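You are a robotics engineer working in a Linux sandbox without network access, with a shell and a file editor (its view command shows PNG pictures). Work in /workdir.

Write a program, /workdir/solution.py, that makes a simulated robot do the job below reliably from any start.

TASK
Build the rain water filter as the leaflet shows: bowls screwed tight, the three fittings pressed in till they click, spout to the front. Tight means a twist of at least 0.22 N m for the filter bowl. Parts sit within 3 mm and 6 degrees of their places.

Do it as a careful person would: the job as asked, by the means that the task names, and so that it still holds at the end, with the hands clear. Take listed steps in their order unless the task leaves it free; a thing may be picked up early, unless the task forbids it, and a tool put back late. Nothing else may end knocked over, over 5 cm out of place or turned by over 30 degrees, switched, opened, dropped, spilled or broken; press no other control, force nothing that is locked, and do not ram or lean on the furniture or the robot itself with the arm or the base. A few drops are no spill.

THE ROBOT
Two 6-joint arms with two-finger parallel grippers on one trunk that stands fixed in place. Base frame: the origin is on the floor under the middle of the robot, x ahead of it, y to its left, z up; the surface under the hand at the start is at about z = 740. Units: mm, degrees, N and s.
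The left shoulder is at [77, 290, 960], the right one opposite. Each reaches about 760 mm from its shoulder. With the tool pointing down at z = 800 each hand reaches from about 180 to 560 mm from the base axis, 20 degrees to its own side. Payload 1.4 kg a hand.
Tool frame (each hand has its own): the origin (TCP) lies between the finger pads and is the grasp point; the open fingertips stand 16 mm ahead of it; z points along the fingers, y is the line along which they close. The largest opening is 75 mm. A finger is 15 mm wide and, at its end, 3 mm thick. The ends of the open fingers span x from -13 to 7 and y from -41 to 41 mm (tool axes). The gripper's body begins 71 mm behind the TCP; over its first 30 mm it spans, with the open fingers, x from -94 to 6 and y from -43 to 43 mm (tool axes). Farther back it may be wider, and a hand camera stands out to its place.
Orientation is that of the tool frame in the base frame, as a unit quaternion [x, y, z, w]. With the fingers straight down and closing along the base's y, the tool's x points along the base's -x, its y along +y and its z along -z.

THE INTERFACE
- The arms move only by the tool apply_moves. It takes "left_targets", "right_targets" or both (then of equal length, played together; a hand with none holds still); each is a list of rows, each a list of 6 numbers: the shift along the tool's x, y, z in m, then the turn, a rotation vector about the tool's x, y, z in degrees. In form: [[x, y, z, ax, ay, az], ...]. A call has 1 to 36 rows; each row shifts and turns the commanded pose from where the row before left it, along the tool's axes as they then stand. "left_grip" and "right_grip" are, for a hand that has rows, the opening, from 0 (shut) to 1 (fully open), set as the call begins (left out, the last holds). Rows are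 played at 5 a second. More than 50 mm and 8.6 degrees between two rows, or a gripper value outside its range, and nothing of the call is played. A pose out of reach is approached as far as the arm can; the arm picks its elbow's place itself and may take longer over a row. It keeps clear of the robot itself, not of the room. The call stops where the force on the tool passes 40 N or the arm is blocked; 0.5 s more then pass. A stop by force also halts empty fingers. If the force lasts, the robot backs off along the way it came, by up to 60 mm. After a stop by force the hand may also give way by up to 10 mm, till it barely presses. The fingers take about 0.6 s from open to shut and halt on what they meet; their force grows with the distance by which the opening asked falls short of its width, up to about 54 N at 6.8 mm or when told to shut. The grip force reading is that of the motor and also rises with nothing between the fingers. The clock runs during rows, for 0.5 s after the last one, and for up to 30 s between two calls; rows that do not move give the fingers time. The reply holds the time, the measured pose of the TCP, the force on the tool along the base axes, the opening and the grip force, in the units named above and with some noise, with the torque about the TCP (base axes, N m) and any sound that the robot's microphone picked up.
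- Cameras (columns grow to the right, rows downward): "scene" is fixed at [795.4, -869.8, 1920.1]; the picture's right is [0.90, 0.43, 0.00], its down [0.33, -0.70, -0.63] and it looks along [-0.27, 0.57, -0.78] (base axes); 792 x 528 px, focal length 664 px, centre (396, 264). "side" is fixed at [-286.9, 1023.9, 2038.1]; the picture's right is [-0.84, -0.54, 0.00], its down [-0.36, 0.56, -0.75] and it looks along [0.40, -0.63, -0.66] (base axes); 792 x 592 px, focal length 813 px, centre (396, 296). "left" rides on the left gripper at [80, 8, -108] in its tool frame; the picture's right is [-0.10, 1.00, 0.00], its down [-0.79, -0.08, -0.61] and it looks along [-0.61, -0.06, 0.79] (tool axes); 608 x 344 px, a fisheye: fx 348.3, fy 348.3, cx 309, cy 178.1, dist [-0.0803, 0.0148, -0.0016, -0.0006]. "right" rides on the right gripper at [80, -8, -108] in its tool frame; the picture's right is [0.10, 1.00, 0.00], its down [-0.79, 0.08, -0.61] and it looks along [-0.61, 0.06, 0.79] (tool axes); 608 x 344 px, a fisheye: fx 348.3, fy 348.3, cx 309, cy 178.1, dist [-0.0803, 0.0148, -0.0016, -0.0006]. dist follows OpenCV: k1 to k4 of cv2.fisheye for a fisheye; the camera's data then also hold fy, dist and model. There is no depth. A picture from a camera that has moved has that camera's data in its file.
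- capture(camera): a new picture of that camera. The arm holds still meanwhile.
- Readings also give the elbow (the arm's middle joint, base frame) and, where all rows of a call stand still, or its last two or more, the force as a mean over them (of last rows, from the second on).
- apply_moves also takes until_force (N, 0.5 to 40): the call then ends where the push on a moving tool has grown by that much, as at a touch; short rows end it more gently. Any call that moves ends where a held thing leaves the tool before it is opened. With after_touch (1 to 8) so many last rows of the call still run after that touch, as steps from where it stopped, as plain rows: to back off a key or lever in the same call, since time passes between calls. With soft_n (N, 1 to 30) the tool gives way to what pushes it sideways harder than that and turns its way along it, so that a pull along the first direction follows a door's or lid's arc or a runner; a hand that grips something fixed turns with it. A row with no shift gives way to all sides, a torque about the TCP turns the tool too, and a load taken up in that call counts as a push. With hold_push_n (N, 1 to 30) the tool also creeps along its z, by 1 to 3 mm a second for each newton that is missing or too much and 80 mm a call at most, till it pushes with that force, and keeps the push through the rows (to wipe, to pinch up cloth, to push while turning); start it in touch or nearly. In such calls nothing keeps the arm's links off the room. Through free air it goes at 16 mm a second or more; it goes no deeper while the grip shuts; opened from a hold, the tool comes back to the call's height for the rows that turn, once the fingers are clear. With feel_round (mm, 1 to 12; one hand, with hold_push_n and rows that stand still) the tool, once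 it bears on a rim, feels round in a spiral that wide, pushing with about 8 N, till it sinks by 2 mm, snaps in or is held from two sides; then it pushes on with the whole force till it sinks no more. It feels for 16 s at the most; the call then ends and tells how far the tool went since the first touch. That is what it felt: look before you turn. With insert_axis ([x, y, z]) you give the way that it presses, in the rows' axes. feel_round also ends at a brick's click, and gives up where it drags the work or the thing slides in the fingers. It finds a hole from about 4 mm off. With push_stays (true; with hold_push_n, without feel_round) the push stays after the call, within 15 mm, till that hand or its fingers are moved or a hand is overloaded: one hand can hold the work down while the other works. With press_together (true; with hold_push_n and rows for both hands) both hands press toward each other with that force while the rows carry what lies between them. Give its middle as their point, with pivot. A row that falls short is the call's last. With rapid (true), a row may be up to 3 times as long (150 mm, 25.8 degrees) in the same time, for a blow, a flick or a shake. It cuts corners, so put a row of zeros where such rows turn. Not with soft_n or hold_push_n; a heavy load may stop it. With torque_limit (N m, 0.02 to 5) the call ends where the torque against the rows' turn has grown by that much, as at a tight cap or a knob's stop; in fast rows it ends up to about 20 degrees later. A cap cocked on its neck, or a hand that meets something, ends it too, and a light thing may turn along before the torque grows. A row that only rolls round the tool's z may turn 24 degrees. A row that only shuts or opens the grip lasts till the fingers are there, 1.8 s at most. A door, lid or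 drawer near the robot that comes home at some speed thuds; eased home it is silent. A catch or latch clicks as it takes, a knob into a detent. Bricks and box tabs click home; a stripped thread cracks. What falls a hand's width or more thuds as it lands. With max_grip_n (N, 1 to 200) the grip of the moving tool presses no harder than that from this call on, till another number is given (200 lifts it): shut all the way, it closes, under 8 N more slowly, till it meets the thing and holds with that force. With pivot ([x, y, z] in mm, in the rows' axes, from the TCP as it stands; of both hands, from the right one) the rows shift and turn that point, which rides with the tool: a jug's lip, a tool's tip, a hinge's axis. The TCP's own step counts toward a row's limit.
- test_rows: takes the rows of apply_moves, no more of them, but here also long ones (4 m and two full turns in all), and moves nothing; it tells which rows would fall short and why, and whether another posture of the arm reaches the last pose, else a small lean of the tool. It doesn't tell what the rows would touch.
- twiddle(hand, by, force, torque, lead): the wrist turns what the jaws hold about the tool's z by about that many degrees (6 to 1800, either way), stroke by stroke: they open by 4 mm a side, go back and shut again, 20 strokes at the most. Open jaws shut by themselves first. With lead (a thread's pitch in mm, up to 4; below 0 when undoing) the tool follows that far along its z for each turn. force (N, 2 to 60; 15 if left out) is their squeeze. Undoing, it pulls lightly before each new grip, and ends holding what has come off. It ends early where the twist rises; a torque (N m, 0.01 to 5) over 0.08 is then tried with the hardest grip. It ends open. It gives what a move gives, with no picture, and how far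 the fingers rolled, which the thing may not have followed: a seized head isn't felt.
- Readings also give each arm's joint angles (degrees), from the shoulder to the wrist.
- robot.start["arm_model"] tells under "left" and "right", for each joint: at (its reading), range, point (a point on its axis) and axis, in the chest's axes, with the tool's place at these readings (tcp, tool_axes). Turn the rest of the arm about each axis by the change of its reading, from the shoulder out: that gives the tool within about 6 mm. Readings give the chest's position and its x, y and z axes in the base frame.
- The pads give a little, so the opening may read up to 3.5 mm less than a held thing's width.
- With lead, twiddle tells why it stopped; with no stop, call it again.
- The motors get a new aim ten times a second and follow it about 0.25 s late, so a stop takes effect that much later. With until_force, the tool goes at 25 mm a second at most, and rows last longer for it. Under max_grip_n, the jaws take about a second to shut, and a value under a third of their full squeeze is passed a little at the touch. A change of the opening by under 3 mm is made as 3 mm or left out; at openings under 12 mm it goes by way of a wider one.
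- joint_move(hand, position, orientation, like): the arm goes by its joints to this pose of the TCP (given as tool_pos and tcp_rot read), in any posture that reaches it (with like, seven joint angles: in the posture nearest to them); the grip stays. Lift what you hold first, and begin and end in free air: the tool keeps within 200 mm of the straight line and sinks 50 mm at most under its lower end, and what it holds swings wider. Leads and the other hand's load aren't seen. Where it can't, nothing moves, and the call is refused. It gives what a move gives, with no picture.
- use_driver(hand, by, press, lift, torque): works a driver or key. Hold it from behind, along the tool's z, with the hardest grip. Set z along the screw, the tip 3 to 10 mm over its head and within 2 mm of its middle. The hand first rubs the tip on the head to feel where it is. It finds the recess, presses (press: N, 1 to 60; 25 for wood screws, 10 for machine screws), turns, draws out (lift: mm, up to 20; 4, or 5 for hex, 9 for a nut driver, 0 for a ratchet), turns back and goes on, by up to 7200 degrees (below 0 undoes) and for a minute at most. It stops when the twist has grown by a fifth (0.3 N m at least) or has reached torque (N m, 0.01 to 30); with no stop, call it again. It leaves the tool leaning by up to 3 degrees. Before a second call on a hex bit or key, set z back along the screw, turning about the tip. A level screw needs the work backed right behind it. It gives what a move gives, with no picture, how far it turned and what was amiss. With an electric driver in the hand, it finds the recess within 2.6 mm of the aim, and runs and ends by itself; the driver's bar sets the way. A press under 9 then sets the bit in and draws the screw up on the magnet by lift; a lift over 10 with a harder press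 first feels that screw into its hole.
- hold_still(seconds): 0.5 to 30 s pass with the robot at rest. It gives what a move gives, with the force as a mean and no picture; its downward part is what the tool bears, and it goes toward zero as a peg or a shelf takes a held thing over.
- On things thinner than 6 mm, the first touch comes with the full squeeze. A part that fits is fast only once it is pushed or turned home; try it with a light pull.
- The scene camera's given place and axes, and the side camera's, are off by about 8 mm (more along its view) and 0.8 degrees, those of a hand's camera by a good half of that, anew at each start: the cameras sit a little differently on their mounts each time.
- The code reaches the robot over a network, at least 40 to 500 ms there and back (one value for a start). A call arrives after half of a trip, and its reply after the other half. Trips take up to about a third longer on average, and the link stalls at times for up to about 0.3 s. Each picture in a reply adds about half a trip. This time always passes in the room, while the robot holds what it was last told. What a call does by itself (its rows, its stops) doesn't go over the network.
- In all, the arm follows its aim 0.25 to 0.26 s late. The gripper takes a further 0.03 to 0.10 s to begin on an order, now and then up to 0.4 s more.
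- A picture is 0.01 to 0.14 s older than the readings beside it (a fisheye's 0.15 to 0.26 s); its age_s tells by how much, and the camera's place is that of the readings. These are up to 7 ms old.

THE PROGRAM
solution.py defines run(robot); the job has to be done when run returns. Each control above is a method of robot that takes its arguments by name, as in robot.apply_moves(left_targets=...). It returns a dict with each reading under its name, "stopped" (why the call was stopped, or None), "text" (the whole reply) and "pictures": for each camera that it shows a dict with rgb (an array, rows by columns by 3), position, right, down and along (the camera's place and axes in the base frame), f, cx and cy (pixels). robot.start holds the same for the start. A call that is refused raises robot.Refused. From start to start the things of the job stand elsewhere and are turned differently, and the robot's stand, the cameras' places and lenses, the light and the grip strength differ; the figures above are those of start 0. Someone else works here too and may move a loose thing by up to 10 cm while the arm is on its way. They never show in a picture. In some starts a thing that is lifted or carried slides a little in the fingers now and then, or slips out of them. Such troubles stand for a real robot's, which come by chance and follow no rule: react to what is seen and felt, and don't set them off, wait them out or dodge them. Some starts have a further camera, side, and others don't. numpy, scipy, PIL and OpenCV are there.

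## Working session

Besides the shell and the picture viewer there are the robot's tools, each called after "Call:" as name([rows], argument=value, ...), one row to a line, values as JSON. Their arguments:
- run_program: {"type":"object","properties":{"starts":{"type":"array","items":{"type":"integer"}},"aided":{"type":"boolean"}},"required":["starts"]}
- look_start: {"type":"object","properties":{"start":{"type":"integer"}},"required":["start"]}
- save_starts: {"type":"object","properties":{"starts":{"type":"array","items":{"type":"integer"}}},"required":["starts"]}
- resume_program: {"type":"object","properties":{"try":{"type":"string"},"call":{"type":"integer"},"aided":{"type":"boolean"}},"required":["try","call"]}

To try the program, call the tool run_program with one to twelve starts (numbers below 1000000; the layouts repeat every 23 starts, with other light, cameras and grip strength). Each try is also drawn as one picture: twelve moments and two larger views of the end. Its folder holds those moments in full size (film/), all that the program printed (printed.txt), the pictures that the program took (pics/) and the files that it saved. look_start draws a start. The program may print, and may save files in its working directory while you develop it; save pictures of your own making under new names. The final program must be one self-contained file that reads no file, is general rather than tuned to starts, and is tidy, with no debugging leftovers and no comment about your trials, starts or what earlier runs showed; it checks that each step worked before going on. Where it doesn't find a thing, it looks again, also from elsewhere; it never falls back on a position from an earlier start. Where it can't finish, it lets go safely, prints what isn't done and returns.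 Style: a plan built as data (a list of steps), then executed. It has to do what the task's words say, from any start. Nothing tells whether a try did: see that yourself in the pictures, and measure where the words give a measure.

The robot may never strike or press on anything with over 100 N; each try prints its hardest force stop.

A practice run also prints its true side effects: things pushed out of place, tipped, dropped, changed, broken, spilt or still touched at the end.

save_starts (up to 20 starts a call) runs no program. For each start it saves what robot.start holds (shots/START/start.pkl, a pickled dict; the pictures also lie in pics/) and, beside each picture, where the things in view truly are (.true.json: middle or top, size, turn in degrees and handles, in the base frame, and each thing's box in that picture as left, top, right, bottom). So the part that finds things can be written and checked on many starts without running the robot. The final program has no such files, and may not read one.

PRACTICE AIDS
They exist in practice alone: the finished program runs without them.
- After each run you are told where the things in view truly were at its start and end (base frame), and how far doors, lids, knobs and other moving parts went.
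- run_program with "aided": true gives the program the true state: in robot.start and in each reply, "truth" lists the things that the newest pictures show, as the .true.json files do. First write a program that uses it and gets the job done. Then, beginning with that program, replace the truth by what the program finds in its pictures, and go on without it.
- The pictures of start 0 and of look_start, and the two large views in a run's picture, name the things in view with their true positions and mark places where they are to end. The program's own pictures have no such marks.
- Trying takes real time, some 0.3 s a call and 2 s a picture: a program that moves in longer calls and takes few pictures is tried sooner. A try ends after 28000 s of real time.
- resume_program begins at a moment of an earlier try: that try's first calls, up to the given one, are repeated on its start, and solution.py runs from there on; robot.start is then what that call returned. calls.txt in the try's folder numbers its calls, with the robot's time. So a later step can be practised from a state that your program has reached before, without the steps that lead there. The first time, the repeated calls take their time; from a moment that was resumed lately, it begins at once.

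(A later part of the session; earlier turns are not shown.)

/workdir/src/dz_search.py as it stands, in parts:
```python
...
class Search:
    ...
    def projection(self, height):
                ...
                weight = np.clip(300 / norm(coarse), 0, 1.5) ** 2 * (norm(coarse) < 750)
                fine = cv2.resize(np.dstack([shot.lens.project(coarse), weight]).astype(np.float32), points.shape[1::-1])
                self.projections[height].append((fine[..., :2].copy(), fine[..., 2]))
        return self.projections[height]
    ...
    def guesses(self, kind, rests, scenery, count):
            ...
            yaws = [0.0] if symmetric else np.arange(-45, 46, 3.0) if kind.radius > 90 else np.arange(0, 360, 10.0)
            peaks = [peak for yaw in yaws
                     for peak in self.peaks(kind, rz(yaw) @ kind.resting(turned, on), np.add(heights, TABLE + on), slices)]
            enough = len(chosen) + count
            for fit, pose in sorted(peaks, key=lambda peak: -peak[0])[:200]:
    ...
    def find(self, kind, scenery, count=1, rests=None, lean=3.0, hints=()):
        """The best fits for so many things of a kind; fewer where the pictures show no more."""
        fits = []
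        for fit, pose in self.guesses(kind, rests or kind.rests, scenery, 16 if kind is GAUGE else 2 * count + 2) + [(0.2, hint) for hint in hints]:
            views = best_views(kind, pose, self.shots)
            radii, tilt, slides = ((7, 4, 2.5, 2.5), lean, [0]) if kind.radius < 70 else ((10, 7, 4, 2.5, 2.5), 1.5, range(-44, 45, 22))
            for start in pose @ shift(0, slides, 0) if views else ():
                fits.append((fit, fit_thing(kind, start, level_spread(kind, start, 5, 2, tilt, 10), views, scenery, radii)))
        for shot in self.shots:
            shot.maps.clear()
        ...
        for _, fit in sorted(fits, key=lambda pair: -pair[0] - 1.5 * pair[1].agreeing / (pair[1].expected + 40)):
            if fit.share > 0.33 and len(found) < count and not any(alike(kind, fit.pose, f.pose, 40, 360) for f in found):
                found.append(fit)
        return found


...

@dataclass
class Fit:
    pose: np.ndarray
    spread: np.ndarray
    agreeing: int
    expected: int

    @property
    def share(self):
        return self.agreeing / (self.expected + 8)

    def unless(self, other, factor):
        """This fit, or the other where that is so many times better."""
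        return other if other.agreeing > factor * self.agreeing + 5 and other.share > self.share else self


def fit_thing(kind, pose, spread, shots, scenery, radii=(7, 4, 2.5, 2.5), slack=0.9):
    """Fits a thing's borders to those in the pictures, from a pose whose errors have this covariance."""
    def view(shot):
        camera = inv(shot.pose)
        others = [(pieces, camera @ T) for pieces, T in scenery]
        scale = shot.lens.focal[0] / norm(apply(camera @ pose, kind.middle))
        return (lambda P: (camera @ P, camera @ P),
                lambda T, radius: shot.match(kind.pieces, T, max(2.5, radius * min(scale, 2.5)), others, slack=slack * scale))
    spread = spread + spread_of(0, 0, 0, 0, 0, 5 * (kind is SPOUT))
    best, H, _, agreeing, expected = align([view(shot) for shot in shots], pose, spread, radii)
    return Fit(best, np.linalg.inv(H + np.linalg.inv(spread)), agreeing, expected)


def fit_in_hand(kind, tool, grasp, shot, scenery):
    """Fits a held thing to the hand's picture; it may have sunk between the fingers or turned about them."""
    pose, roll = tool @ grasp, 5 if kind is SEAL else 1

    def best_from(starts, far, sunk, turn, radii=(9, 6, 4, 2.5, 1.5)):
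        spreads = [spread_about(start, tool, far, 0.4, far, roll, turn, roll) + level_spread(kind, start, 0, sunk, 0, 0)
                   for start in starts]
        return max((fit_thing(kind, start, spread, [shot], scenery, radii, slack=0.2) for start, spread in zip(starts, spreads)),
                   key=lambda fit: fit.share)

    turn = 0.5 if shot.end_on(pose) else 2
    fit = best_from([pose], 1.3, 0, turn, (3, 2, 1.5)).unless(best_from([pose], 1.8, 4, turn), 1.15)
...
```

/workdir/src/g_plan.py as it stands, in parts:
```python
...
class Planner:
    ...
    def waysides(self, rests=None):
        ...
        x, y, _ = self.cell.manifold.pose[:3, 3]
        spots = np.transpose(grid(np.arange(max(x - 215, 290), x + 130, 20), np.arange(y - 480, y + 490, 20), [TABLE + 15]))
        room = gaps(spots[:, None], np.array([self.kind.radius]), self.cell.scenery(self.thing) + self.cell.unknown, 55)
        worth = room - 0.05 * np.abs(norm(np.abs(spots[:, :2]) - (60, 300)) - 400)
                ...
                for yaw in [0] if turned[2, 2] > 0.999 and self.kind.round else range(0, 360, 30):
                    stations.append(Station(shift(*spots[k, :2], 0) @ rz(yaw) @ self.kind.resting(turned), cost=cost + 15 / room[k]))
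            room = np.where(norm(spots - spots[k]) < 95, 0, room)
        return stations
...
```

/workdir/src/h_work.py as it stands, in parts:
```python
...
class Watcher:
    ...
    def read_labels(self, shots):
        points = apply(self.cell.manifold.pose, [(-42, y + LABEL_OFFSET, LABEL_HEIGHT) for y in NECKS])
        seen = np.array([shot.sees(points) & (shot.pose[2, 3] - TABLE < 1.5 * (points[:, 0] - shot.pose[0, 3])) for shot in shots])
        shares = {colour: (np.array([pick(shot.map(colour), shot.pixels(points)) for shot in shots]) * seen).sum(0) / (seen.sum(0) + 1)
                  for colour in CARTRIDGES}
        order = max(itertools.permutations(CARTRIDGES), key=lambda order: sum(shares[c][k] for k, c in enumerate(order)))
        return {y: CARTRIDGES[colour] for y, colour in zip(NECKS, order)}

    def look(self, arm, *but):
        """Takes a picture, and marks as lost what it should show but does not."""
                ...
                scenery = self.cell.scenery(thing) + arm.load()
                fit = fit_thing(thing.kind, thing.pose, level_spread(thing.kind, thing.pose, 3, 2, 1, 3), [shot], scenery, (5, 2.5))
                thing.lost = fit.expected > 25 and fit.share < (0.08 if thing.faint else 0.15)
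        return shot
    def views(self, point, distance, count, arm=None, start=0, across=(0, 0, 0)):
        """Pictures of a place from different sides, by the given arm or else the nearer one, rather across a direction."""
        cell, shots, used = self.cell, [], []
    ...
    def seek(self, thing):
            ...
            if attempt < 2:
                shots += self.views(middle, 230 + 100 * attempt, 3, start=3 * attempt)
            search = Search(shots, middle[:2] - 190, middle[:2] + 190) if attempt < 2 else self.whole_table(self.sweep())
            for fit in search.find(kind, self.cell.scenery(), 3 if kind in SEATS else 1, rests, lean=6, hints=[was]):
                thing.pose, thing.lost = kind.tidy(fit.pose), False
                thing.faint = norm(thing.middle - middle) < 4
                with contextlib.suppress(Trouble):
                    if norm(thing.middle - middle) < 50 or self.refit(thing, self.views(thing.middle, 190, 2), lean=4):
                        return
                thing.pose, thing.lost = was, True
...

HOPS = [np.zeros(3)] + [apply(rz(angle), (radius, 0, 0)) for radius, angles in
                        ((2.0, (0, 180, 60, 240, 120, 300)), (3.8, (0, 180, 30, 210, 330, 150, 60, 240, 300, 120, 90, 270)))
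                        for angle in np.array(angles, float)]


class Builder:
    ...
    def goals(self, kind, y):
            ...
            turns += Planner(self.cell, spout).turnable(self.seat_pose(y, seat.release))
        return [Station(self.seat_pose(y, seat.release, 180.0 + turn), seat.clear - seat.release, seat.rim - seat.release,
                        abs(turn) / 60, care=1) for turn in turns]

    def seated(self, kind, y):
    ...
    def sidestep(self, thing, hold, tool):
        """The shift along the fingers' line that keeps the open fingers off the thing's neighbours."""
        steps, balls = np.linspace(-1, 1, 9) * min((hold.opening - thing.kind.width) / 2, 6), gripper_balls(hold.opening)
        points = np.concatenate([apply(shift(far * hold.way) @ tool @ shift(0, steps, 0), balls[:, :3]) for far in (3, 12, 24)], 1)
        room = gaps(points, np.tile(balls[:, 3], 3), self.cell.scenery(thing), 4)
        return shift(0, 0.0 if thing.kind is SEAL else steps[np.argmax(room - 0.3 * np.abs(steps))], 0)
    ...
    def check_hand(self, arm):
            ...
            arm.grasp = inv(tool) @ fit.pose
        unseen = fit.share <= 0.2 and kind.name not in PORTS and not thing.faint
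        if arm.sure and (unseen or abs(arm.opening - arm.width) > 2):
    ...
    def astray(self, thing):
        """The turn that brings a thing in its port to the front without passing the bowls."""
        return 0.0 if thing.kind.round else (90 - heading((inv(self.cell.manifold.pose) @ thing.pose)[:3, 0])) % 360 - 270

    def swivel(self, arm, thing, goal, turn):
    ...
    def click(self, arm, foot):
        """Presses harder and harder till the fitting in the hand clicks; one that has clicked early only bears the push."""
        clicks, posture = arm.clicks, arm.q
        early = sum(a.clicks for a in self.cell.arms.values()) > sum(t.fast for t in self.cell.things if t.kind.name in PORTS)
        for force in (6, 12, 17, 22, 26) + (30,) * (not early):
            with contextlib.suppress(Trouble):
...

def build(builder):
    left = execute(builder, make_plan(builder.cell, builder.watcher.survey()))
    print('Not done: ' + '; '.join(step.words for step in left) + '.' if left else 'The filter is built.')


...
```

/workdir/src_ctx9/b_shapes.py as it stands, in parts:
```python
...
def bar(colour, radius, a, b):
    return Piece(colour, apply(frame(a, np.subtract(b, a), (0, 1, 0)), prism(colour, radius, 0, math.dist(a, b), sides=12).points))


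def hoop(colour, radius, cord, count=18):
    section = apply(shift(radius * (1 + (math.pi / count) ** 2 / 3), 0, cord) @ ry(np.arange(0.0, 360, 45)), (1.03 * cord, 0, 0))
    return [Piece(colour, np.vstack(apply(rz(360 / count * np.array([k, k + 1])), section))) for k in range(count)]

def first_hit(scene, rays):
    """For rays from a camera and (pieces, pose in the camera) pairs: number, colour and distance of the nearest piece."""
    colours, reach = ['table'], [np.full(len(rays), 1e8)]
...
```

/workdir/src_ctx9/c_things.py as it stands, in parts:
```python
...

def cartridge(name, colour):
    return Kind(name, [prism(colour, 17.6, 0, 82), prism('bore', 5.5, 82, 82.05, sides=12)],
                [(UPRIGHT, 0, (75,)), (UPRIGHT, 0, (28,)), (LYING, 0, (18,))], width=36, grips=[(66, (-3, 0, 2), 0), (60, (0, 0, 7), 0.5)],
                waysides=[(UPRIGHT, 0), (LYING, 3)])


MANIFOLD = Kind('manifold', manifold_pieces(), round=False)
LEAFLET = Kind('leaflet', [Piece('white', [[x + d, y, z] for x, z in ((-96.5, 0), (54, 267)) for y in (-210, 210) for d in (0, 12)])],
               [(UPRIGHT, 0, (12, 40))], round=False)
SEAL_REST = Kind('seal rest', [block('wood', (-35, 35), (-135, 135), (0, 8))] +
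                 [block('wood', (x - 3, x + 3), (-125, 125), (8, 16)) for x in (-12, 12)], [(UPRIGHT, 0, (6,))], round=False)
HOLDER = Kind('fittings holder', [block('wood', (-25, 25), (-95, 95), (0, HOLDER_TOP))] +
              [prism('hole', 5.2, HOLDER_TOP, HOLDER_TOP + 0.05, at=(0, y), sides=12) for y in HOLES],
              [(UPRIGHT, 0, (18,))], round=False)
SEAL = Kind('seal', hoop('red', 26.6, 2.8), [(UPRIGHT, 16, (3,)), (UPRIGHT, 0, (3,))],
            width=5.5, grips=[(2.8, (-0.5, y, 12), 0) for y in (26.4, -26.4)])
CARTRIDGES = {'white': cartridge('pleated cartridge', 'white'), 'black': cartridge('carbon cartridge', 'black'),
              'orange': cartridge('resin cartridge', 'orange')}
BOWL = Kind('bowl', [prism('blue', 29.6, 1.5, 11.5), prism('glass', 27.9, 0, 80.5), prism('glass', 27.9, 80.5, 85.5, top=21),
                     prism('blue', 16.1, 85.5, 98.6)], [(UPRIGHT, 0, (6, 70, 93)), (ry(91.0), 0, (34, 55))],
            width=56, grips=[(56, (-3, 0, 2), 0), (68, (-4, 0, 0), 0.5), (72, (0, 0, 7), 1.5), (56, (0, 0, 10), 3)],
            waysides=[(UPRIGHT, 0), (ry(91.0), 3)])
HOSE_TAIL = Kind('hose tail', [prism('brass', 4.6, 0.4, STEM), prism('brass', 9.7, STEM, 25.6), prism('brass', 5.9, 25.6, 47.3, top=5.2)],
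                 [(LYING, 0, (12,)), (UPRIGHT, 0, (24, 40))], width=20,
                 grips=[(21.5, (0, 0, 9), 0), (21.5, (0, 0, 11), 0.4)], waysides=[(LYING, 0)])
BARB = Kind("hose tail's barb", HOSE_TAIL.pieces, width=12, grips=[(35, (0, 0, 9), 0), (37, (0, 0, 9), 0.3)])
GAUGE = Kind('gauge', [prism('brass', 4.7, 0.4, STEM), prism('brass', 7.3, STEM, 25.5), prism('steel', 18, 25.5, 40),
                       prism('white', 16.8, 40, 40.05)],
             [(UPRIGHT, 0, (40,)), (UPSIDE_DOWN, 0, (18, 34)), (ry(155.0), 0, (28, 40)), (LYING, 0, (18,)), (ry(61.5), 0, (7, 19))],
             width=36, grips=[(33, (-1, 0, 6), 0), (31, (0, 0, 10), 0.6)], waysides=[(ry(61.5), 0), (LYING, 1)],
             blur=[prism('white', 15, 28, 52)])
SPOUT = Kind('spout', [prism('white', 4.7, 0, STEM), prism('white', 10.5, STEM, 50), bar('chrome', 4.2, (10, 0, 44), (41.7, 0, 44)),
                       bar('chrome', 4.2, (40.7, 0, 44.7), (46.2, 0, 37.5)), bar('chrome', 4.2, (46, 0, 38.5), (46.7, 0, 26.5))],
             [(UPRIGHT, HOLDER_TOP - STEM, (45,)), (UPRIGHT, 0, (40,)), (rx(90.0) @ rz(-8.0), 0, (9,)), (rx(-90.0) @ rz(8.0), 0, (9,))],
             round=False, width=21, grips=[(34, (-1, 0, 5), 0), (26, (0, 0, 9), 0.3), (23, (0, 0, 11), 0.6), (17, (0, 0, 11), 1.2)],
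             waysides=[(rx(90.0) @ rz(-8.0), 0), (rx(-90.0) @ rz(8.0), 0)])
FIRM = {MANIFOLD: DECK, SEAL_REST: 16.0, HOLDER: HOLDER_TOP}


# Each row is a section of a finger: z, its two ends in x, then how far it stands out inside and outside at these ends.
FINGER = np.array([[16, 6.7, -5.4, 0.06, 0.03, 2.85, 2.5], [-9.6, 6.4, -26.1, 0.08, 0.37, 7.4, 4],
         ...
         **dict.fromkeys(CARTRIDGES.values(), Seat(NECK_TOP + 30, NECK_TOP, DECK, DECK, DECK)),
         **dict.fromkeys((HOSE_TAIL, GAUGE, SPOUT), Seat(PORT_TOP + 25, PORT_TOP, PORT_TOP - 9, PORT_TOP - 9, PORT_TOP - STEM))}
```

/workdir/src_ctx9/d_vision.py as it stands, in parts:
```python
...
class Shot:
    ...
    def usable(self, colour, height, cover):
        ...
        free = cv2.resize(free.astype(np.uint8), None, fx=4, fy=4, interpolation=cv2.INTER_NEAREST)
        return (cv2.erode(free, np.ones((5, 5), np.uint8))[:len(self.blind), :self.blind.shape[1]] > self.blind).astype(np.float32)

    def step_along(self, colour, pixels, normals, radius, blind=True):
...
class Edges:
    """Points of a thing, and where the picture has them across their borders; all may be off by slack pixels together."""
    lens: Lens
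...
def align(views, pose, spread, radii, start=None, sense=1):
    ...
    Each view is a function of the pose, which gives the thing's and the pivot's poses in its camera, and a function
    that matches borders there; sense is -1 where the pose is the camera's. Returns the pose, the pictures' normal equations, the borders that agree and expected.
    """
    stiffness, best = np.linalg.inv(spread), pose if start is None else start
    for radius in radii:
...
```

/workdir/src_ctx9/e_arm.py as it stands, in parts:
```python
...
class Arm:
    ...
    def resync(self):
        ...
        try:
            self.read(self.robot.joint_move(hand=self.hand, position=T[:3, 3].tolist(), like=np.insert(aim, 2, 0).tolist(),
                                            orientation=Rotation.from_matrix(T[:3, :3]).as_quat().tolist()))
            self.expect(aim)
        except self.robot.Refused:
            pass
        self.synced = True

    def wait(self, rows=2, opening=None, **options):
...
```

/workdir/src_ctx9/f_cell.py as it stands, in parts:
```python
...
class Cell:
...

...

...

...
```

```bash
cd /workdir; export OMP_NUM_THREADS=1 OPENBLAS_NUM_THREADS=1; python3 - <<'E'
exec(open('/workdir/dev/sub.py').read())
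B='b_shapes.py'
sub(B,"""    return Piece(colour, apply(frame(a, np.subtract(b, a), (0, 1, 0)), prism(colour, radius, 0, math.dist(a, b), sides=12).points))
""","""    upright = prism(colour, radius, 0, math.dist(a, b), sides=12)
    return Piece(colour, apply(frame(a, np.subtract(b, a), (0, 1, 0)), upright.points))
""")
sub(B,"""    section = apply(shift(radius * (1 + (math.pi / count) ** 2 / 3), 0, cord) @ ry(np.arange(0.0, 360, 45)), (1.03 * cord, 0, 0))
""","""    centre = shift(radius * (1 + (math.pi / count) ** 2 / 3), 0, cord)
    section = apply(centre @ ry(np.arange(0.0, 360, 45)), (1.03 * cord, 0, 0))
""")
sub(B,'''"""For rays from a camera and (pieces, pose in the camera) pairs: number, colour and distance of the nearest piece."""''',
 '''"""The number, colour and distance of the nearest piece on each ray; the scene is (pieces, pose in the camera)."""''')
C='c_things.py'
s=open('src/'+C).read();a=s.index("def cartridge(");b=s.index("FIRM = {")
new='''def cartridge(name, colour):
    return Kind(name, [prism(colour, 17.6, 0, 82), prism('bore', 5.5, 82, 82.05, sides=12)],
                rests=[(UPRIGHT, 0, (75,)), (UPRIGHT, 0, (28,)), (LYING, 0, (18,))],
                width=36, grips=[(66, (-3, 0, 2), 0), (60, (0, 0, 7), 0.5)], waysides=[(UPRIGHT, 0), (LYING, 3)])


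MANIFOLD = Kind('manifold', manifold_pieces(), round=False)
LEAFLET = Kind(
    'leaflet', [Piece('white', [[x + d, y, z] for x, z in ((-96.5, 0), (54, 267))
                                for y in (-210, 210) for d in (0, 12)])],
    rests=[(UPRIGHT, 0, (12, 40))], round=False)
SEAL_REST = Kind(
    'seal rest', [block('wood', (-35, 35), (-135, 135), (0, 8)),
                  *(block('wood', (x - 3, x + 3), (-125, 125), (8, 16)) for x in (-12, 12))],
    rests=[(UPRIGHT, 0, (6,))], round=False)
HOLDER = Kind(
    'fittings holder', [block('wood', (-25, 25), (-95, 95), (0, HOLDER_TOP)),
                        *(prism('hole', 5.2, HOLDER_TOP, HOLDER_TOP + 0.05, at=(0, y), sides=12) for y in HOLES)],
    rests=[(UPRIGHT, 0, (18,))], round=False)
SEAL = Kind(
    'seal', hoop('red', 26.6, 2.8), rests=[(UPRIGHT, 16, (3,)), (UPRIGHT, 0, (3,))],
    width=5.5, grips=[(2.8, (-0.5, y, 12), 0) for y in (26.4, -26.4)])
CARTRIDGES = {'white': cartridge('pleated cartridge', 'white'), 'black': cartridge('carbon cartridge', 'black'),
              'orange': cartridge('resin cartridge', 'orange')}
BOWL = Kind(
    'bowl', [prism('blue', 29.6, 1.5, 11.5), prism('glass', 27.9, 0, 80.5), prism('glass', 27.9, 80.5, 85.5, top=21),
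             prism('blue', 16.1, 85.5, 98.6)],
    rests=[(UPRIGHT, 0, (6, 70, 93)), (ry(91.0), 0, (34, 55))],
    width=56, grips=[(56, (-3, 0, 2), 0), (68, (-4, 0, 0), 0.5), (72, (0, 0, 7), 1.5), (56, (0, 0, 10), 3)],
    waysides=[(UPRIGHT, 0), (ry(91.0), 3)])
HOSE_TAIL = Kind(
    'hose tail', [prism('brass', 4.6, 0.4, STEM), prism('brass', 9.7, STEM, 25.6),
                  prism('brass', 5.9, 25.6, 47.3, top=5.2)],
    rests=[(LYING, 0, (12,)), (UPRIGHT, 0, (24, 40))],
    width=20, grips=[(21.5, (0, 0, 9), 0), (21.5, (0, 0, 11), 0.4)], waysides=[(LYING, 0)])
BARB = Kind("hose tail's barb", HOSE_TAIL.pieces, width=12, grips=[(35, (0, 0, 9), 0), (37, (0, 0, 9), 0.3)])
GAUGE = Kind(
    'gauge', [prism('brass', 4.7, 0.4, STEM), prism('brass', 7.3, STEM, 25.5), prism('steel', 18, 25.5, 40),
              prism('white', 16.8, 40, 40.05)],
    rests=[(UPRIGHT, 0, (40,)), (UPSIDE_DOWN, 0, (18, 34)), (ry(155.0), 0, (28, 40)), (LYING, 0, (18,)),
           (ry(61.5), 0, (7, 19))],
    width=36, grips=[(33, (-1, 0, 6), 0), (31, (0, 0, 10), 0.6)], waysides=[(ry(61.5), 0), (LYING, 1)],
    blur=[prism('white', 15, 28, 52)])
SPOUT = Kind(
    'spout', [prism('white', 4.7, 0, STEM), prism('white', 10.5, STEM, 50),
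              bar('chrome', 4.2, (10, 0, 44), (41.7, 0, 44)), bar('chrome', 4.2, (40.7, 0, 44.7), (46.2, 0, 37.5)),
              bar('chrome', 4.2, (46, 0, 38.5), (46.7, 0, 26.5))],
    rests=[(UPRIGHT, HOLDER_TOP - STEM, (45,)), (UPRIGHT, 0, (40,)),
           (rx(90.0) @ rz(-8.0), 0, (9,)), (rx(-90.0) @ rz(8.0), 0, (9,))], round=False,
    width=21, grips=[(34, (-1, 0, 5), 0), (26, (0, 0, 9), 0.3), (23, (0, 0, 11), 0.6), (17, (0, 0, 11), 1.2)],
    waysides=[(rx(90.0) @ rz(-8.0), 0), (rx(-90.0) @ rz(8.0), 0)])
FITTINGS = (HOSE_TAIL, GAUGE, SPOUT)

# What the fingertips may come down close to, with the height of its top.
'''
open('src/'+C,'w').write(s[:a]+new+s[b:])
sub(C,"""**dict.fromkeys((HOSE_TAIL, GAUGE, SPOUT), Seat(""","""**dict.fromkeys(FITTINGS, Seat(""")
sub(C,"""HOLDER: HOLDER_TOP}


# Each row""","""HOLDER: HOLDER_TOP}

# Each row""")
D='d_vision.py'
sub(D,"""        return (cv2.erode(free, np.ones((5, 5), np.uint8))[:len(self.blind), :self.blind.shape[1]] > self.blind).astype(np.float32)
""","""        free = cv2.erode(free, np.ones((5, 5), np.uint8))[:len(self.blind), :self.blind.shape[1]]
        return (free > self.blind).astype(np.float32)
""")
sub(D,'''"""Points of a thing, and where the picture has them across their borders; all may be off by slack pixels together."""''',
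 '''"""Points of a thing and where the picture has them across their borders; all may be off by slack pixels at once."""''')
sub(D,"""    that matches borders there; sense is -1 where the pose is the camera's. Returns the pose, the pictures' normal equations, the borders that agree and expected.
""","""    that matches borders there; sense is -1 where the pose is the camera's. Returns the pose, the pictures' normal
    equations, and how many border points agree and how many were expected.
""")
S='dz_search.py'
sub(S,"""                fine = cv2.resize(np.dstack([shot.lens.project(coarse), weight]).astype(np.float32), points.shape[1::-1])
""","""                coarse = np.dstack([shot.lens.project(coarse), weight]).astype(np.float32)
                fine = cv2.resize(coarse, points.shape[1::-1])
""")
sub(S,"""            peaks = [peak for yaw in yaws
                     for peak in self.peaks(kind, rz(yaw) @ kind.resting(turned, on), np.add(heights, TABLE + on), slices)]
""","""            resting, levels = kind.resting(turned, on), np.add(heights, TABLE + on)
            peaks = [peak for yaw in yaws for peak in self.peaks(kind, rz(yaw) @ resting, levels, slices)]
""")
sub(S,"""        fits = []
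        for fit, pose in self.guesses(kind, rests or kind.rests, scenery, 16 if kind is GAUGE else 2 * count + 2) + [(0.2, hint) for hint in hints]:
            views = best_views(kind, pose, self.shots)
            radii, tilt, slides = ((7, 4, 2.5, 2.5), lean, [0]) if kind.radius < 70 else ((10, 7, 4, 2.5, 2.5), 1.5, range(-44, 45, 22))
            for start in pose @ shift(0, slides, 0) if views else ():
                fits.append((fit, fit_thing(kind, start, level_spread(kind, start, 5, 2, tilt, 10), views, scenery, radii)))
""","""        guesses = self.guesses(kind, rests or kind.rests, scenery, 16 if kind is GAUGE else 2 * count + 2)
        fits, radii, slides = [], (7, 4, 2.5, 2.5), [0]
        if kind.radius >= 70:
            radii, lean, slides = (10, *radii), 1.5, range(-44, 45, 22)
        for fit, pose in guesses + [(0.2, hint) for hint in hints]:
            views = best_views(kind, pose, self.shots)
            for start in pose @ shift(0, slides, 0) if views else ():
                spread = level_spread(kind, start, 5, 2, lean, 10)
                fits.append((fit, fit_thing(kind, start, spread, views, scenery, radii)))
""")
sub(S,"""            if fit.share > 0.33 and len(found) < count and not any(alike(kind, fit.pose, f.pose, 40, 360) for f in found):
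                found.append(fit)
        return found
""","""            if fit.share > 0.33 and not any(alike(kind, fit.pose, other.pose, 40, 360) for other in found):
                found.append(fit)
        return found[:count]
""")
sub(S,"""                lambda T, radius: shot.match(kind.pieces, T, max(2.5, radius * min(scale, 2.5)), others, slack=slack * scale))
""","""                lambda T, radius: shot.match(kind.pieces, T, max(2.5, radius * min(scale, 2.5)), others,
                                             slack=slack * scale))

""")
sub(S,"""        spreads = [spread_about(start, tool, far, 0.4, far, roll, turn, roll) + level_spread(kind, start, 0, sunk, 0, 0)
                   for start in starts]
        return max((fit_thing(kind, start, spread, [shot], scenery, radii, slack=0.2) for start, spread in zip(starts, spreads)),
                   key=lambda fit: fit.share)
""","""        spreads = [spread_about(start, tool, far, 0.4, far, roll, turn, roll) + level_spread(kind, start, 0, sunk, 0, 0)
                   for start in starts]
        fits = [fit_thing(kind, start, spread, [shot], scenery, radii, 0.2) for start, spread in zip(starts, spreads)]
        return max(fits, key=lambda fit: fit.share)
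""")
A='e_arm.py'
sub(A,"""        try:
            self.read(self.robot.joint_move(hand=self.hand, position=T[:3, 3].tolist(), like=np.insert(aim, 2, 0).tolist(),
                                            orientation=Rotation.from_matrix(T[:3, :3]).as_quat().tolist()))
            self.expect(aim)
        except self.robot.Refused:
            pass
""","""        with contextlib.suppress(self.robot.Refused):
            self.read(self.robot.joint_move(hand=self.hand, position=T[:3, 3].tolist(),
                                            orientation=Rotation.from_matrix(T[:3, :3]).as_quat().tolist(),
                                            like=np.insert(aim, 2, 0).tolist()))
            self.expect(aim)
""")
sub(A,"""            for sign, lag in self.lag.items():
                lag[:] = np.clip(lag + 0.15 * (error + trim) * (way == sign), self.LAG[sign] - 0.6, self.LAG[sign] + 0.6)
""","""            for sign, usual in self.LAG.items():
                learnt = self.lag[sign] + 0.15 * (error + trim) * (way == sign)
                self.lag[sign] = np.clip(learnt, usual - 0.6, usual + 0.6)
""")
sub(A,'''"""Pushes straight down with one force after the other at a point of the tool, which is held up near the posture q."""''',
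 '''"""Pushes straight down, force after force, at a point of the tool, which is held up near the posture q."""''')
F='f_cell.py'
sub(F,'''"""The least gaps, for each posture, between the arm with its load and what is known, and where things may be."""''',
 '''"""For each posture, the least gaps from the arm and its load to what is known and to where things may be."""''')
sub(F,"""        own = [limb_gaps(hand, balls[:, 3] + 55, shoulder, elbow), limb_gaps(hand, balls[:, 3] + 68, base, base - 100 * UP)]
""","""        own = [limb_gaps(hand, balls[:, 3] + 55, shoulder, elbow),
               limb_gaps(hand, balls[:, 3] + 68, base, base - 100 * UP)]
""")
sub(F,"""        firm, loose = ([(t.pieces, t.pose) for t in self.standing(*but) if (t.kind in FIRM) == wanted] for wanted in (True, False))
""","""        firm = [(t.pieces, t.pose) for t in self.standing(*but) if t.kind in FIRM]
        loose = [(t.pieces, t.pose) for t in self.standing(*but) if t.kind not in FIRM]
""")
sub(F,"""        for y, azimuth, depression, distance, roll in ((30, -10, 50, 400, 0), (130, -35, 55, 300, 10), (150, 15, 35, 300, -12),
                                                       (-20, -50, 28, 300, -8), (0, 5, 42, 260, 14), (-110, -30, 35, 330, 0)):
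""","""        sides = [(30, -10, 50, 400, 0), (130, -35, 55, 300, 10), (150, 15, 35, 300, -12),
                 (-20, -50, 28, 300, -8), (0, 5, 42, 260, 14), (-110, -30, 35, 330, 0)]
        for y, azimuth, depression, distance, roll in sides:
""")
sub(F,"""grid([200, 280, 360, 440], np.arange(-60, 61, 12), [930, 1010], [0, 18, 36], [-35, 0, 35])
""","""grid([200, 280, 360, 440], np.arange(-60, 61, 12), [930, 1010],
                                                 [0, 18, 36], [-35, 0, 35])
""")
sub(F,"""    def path(self, arm, corners, step):""","""    @staticmethod
    def path(corners, step):""")
sub(F,"self.path(arm, corners, 16)","self.path(corners, 16)")
sub(F,"self.path(arm, corners, 7.5)","self.path(corners, 7.5)")
sub(F,"np.allclose(goal, self.rest_posture(arm))","np.allclose(goal, self.REST)")
sub(F,"""    @staticmethod
    def rest_posture(arm):
        return np.array([-38.0, 0, 95, 75, 90, 0])

    def park(self, arm):
        if np.abs(arm.q - self.rest_posture(arm)).max() > 6:
            self.travel(arm, self.rest_posture(arm))
""","""    def park(self, arm):
        if np.abs(arm.q - self.REST).max() > 6:
            self.travel(arm, self.REST)
""")
sub(F,"""    HAUNT = [prism('dark', 140, 0, 95, sides=12)]
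""","""    HAUNT = [prism('dark', 140, 0, 95, sides=12)]
    REST = np.array([-38.0, 0, 95, 75, 90, 0])
""")
G='g_plan.py'
sub(G,"""        spots = np.transpose(grid(np.arange(max(x - 215, 290), x + 130, 20), np.arange(y - 480, y + 490, 20), [TABLE + 15]))
""","""        xs, ys = np.arange(max(x - 215, 290), x + 130, 20), np.arange(y - 480, y + 490, 20)
        spots = np.transpose(grid(xs, ys, [TABLE + 15]))
""")
sub(G,"""                    stations.append(Station(shift(*spots[k, :2], 0) @ rz(yaw) @ self.kind.resting(turned), cost=cost + 15 / room[k]))
""","""                    pose = shift(*spots[k, :2], 0) @ rz(yaw) @ self.kind.resting(turned)
                    stations.append(Station(pose, cost=cost + 15 / room[k]))
""")
H='h_work.py'
sub(H,"""        seen = np.array([shot.sees(points) & (shot.pose[2, 3] - TABLE < 1.5 * (points[:, 0] - shot.pose[0, 3])) for shot in shots])
        shares = {colour: (np.array([pick(shot.map(colour), shot.pixels(points)) for shot in shots]) * seen).sum(0) / (seen.sum(0) + 1)
                  for colour in CARTRIDGES}
        order = max(itertools.permutations(CARTRIDGES), key=lambda order: sum(shares[c][k] for k, c in enumerate(order)))
        return {y: CARTRIDGES[colour] for y, colour in zip(NECKS, order)}
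""","""        seen = np.array([shot.sees(points) & (shot.pose[2, 3] - TABLE < 1.5 * (points[:, 0] - shot.pose[0, 3]))
                         for shot in shots])
        shown = {colour: [pick(shot.map(colour), shot.pixels(points)) for shot in shots] for colour in CARTRIDGES}
        shares = {colour: (seen * shown[colour]).sum(0) / (seen.sum(0) + 1) for colour in CARTRIDGES}
        best = max(itertools.permutations(CARTRIDGES), key=lambda order: sum(shares[c][k] for k, c in enumerate(order)))
        return {y: CARTRIDGES[colour] for y, colour in zip(NECKS, best)}
""")
sub(H,"""                fit = fit_thing(thing.kind, thing.pose, level_spread(thing.kind, thing.pose, 3, 2, 1, 3), [shot], scenery, (5, 2.5))
""","""                spread = level_spread(thing.kind, thing.pose, 3, 2, 1, 3)
                fit = fit_thing(thing.kind, thing.pose, spread, [shot], scenery, (5, 2.5))
""")
sub(H,'''"""Pictures of a place from different sides, by the given arm or else the nearer one, rather across a direction."""''',
 '''"""Pictures of a place from different sides, by the given or the nearer arm, rather across a direction."""''')
sub(H,"""                shots += self.views(middle, 230 + 100 * attempt, 3, start=3 * attempt)
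            search = Search(shots, middle[:2] - 190, middle[:2] + 190) if attempt < 2 else self.whole_table(self.sweep())
""","""                shots += self.views(middle, 230 + 100 * attempt, 3, start=3 * attempt)
                search = Search(shots, middle[:2] - 190, middle[:2] + 190)
            else:
                search = self.whole_table(self.sweep())
""")
sub(H,"""HOPS = [np.zeros(3)] + [apply(rz(angle), (radius, 0, 0)) for radius, angles in
                        ((2.0, (0, 180, 60, 240, 120, 300)), (3.8, (0, 180, 30, 210, 330, 150, 60, 240, 300, 120, 90, 270)))
                        for angle in np.array(angles, float)]
""","""# Where a thing is tried, round the spot where its hole is seen.
RINGS = {0.0: [0], 2.0: [0, 180, 60, 240, 120, 300], 3.8: [0, 180, 30, 210, 330, 150, 60, 240, 300, 120, 90, 270]}
HOPS = [apply(rz(float(angle)), (radius, 0, 0)) for radius, angles in RINGS.items() for angle in angles]
""")
sub(H,"""        return [Station(self.seat_pose(y, seat.release, 180.0 + turn), seat.clear - seat.release, seat.rim - seat.release,
                        abs(turn) / 60, care=1) for turn in turns]
""","""        return [Station(self.seat_pose(y, seat.release, 180.0 + turn), lift=seat.clear - seat.release,
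                        entry=seat.rim - seat.release, cost=abs(turn) / 60, care=1) for turn in turns]
""")
sub(H,"""        steps, balls = np.linspace(-1, 1, 9) * min((hold.opening - thing.kind.width) / 2, 6), gripper_balls(hold.opening)
        points = np.concatenate([apply(shift(far * hold.way) @ tool @ shift(0, steps, 0), balls[:, :3]) for far in (3, 12, 24)], 1)
""","""        steps = np.linspace(-1, 1, 9) * min((hold.opening - thing.kind.width) / 2, 6)
        balls, tools = gripper_balls(hold.opening), tool @ shift(0, steps, 0)
        points = np.concatenate([apply(shift(far * hold.way) @ tools, balls[:, :3]) for far in (3, 12, 24)], 1)
""")
sub(H,"""        with contextlib.suppress(Trouble):
            arm.withdraw((TABLE - 3 - apply(arm.tool @ arm.grasp, arm.held.kind.corners)[:, 2].min()) * UP, 4, until_force=18)
""","""        lowest = apply(arm.tool @ arm.grasp, arm.held.kind.corners)[:, 2].min()
        with contextlib.suppress(Trouble):
            arm.withdraw((TABLE - 3 - lowest) * UP, 4, until_force=18)
""")
sub(H,"""        return 0.0 if thing.kind.round else (90 - heading((inv(self.cell.manifold.pose) @ thing.pose)[:3, 0])) % 360 - 270
""","""        facing = heading((inv(self.cell.manifold.pose) @ thing.pose)[:3, 0])
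        return 0.0 if thing.kind.round else (90 - facing) % 360 - 270
""")
sub(H,'''"""Presses harder and harder till the fitting in the hand clicks; one that has clicked early only bears the push."""''',
 '''"""Presses harder and harder till the held fitting clicks; one that has clicked early only bears the push."""''')
sub(H,"""        early = sum(a.clicks for a in self.cell.arms.values()) > sum(t.fast for t in self.cell.things if t.kind.name in PORTS)
""","""        heard = sum(each.clicks for each in self.cell.arms.values())
        early = heard > sum(thing.fast for thing in self.cell.things if thing.kind in FITTINGS)
""")
sub(H,"unseen = fit.share <= 0.2 and kind.name not in PORTS and not thing.faint","unseen = fit.share <= 0.2 and kind not in FITTINGS and not thing.faint")
s=open('src/'+H).read();a=s.index("@dataclass\nclass Step");b=s.index("def build(builder)")
new='''@dataclass
class Step:
    """One part to mount at its place y along the manifold; the actions are methods of the builder."""
    stage: int
    words: str
    kind: Kind
    y: float
    actions: tuple
    needed: bool = True


def make_plan(cell, labels):
    """The steps in the order of the leaflet's stages; within a stage their order is free."""
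    def necks(*kinds):
        side = np.mean([apply(inv(cell.manifold.pose), t.middle)[1] for t in cell.things if t.kind in kinds])
        return sorted(NECKS, key=lambda y: -abs(y - side))

    fittings = [(kind, PORTS[kind.name]) for kind in FITTINGS]
    return [
        *(Step(0, f'the {kind.name} laid within reach', kind, y, ('clear',), needed=False) for kind, y in fittings),
        *(Step(1, f'the seal on neck {NECKS.index(y) + 1}', SEAL, y, ('place',)) for y in necks(SEAL)),
        *(Step(2, f'the {labels[y].name} in its neck', labels[y], y, ('place',)) for y in necks(*labels.values())),
        *(Step(3, f'the bowl screwed on neck {NECKS.index(y) + 1}', BOWL, y, ('place', 'screw')) for y in necks(BOWL)),
        *(Step(4, f'the {kind.name} pressed in', kind, y, ('place', 'press')) for kind, y in fittings),
    ]


def attempt(action, *arguments):
    """Tells whether the action went through."""
    try:
        action(*arguments)
    except (Trouble, ArithmeticError, LookupError, ValueError) as trouble:
        print(f'Trouble: {trouble}.')
        return False
    return True


def execute(builder, plan):
    """Does the plan stage by stage, with three tries of a step and three more after its fellows; returns what is left."""
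    left = list(plan)
    for _, steps in itertools.groupby(plan, key=lambda step: step.stage):
        stage = list(steps)
        for step in [step for _ in range(2) for step in stage for _ in range(3)]:
            if step not in left:
                continue
            if all(attempt(getattr(builder, action), step.kind, step.y) for action in step.actions):
                left.remove(step)
            elif not any(attempt(builder.recover) for _ in range(3)):
                return left
        if any(step.needed and step in left for step in stage):
            break
    return left


'''
s=s[:a]+new+s[b:]
s=s.replace("""    left = execute(builder, make_plan(builder.cell, builder.watcher.survey()))
    print('Not done: ' + '; '.join(step.words for step in left) + '.' if left else 'The filter is built.')
""","""    labels = builder.watcher.survey()
    left = [step.words for step in execute(builder, make_plan(builder.cell, labels)) if step.needed]
    print(f"Not done: {'; '.join(left)}." if left else 'The filter is built.')
""").replace("""Does the plan stage by stage, with three tries of a step and three more after its fellows; returns what is left.""","""Does the plan stage by stage; a step that keeps failing is put off to its stage's end. Returns what is left.""")
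open('src/'+H,'w').write(s)
E
for f in src/*.py; do awk -v f=$(basename $f) 'length>120{print f":"NR":"$0}' $f; done; ./mk.sh dev/x_log.py; grep -n "rest_posture" dev/*.py | head; cat dev/verdict.py; grep -ho "outlet spout[^;]*" /dev/null
```

```text
dev/_all.py:1358:        if not np.allclose(goal, self.rest_posture(arm)):
dev/_all.py:1372:    def rest_posture(arm):
dev/_all.py:1376:        if np.abs(arm.q - self.rest_posture(arm)).max() > 6:
dev/_all.py:1377:            self.travel(arm, self.rest_posture(arm))
dev/x_self.py:5:        c.arms[hand].play([c.rest_posture(None)]*3)
import sys,glob,re
for d in sorted(glob.glob('/workdir/runs/%s_*'%sys.argv[1]),key=lambda d:int(d.split('start')[-1])):
    t=open(d+'/out.txt').read();print(d[-8:],'turned',re.findall(r'turned (-?\d+)',t),'snaps',t.count('heard: snap'),'built' if 'is built' in t else 'NOT')
```

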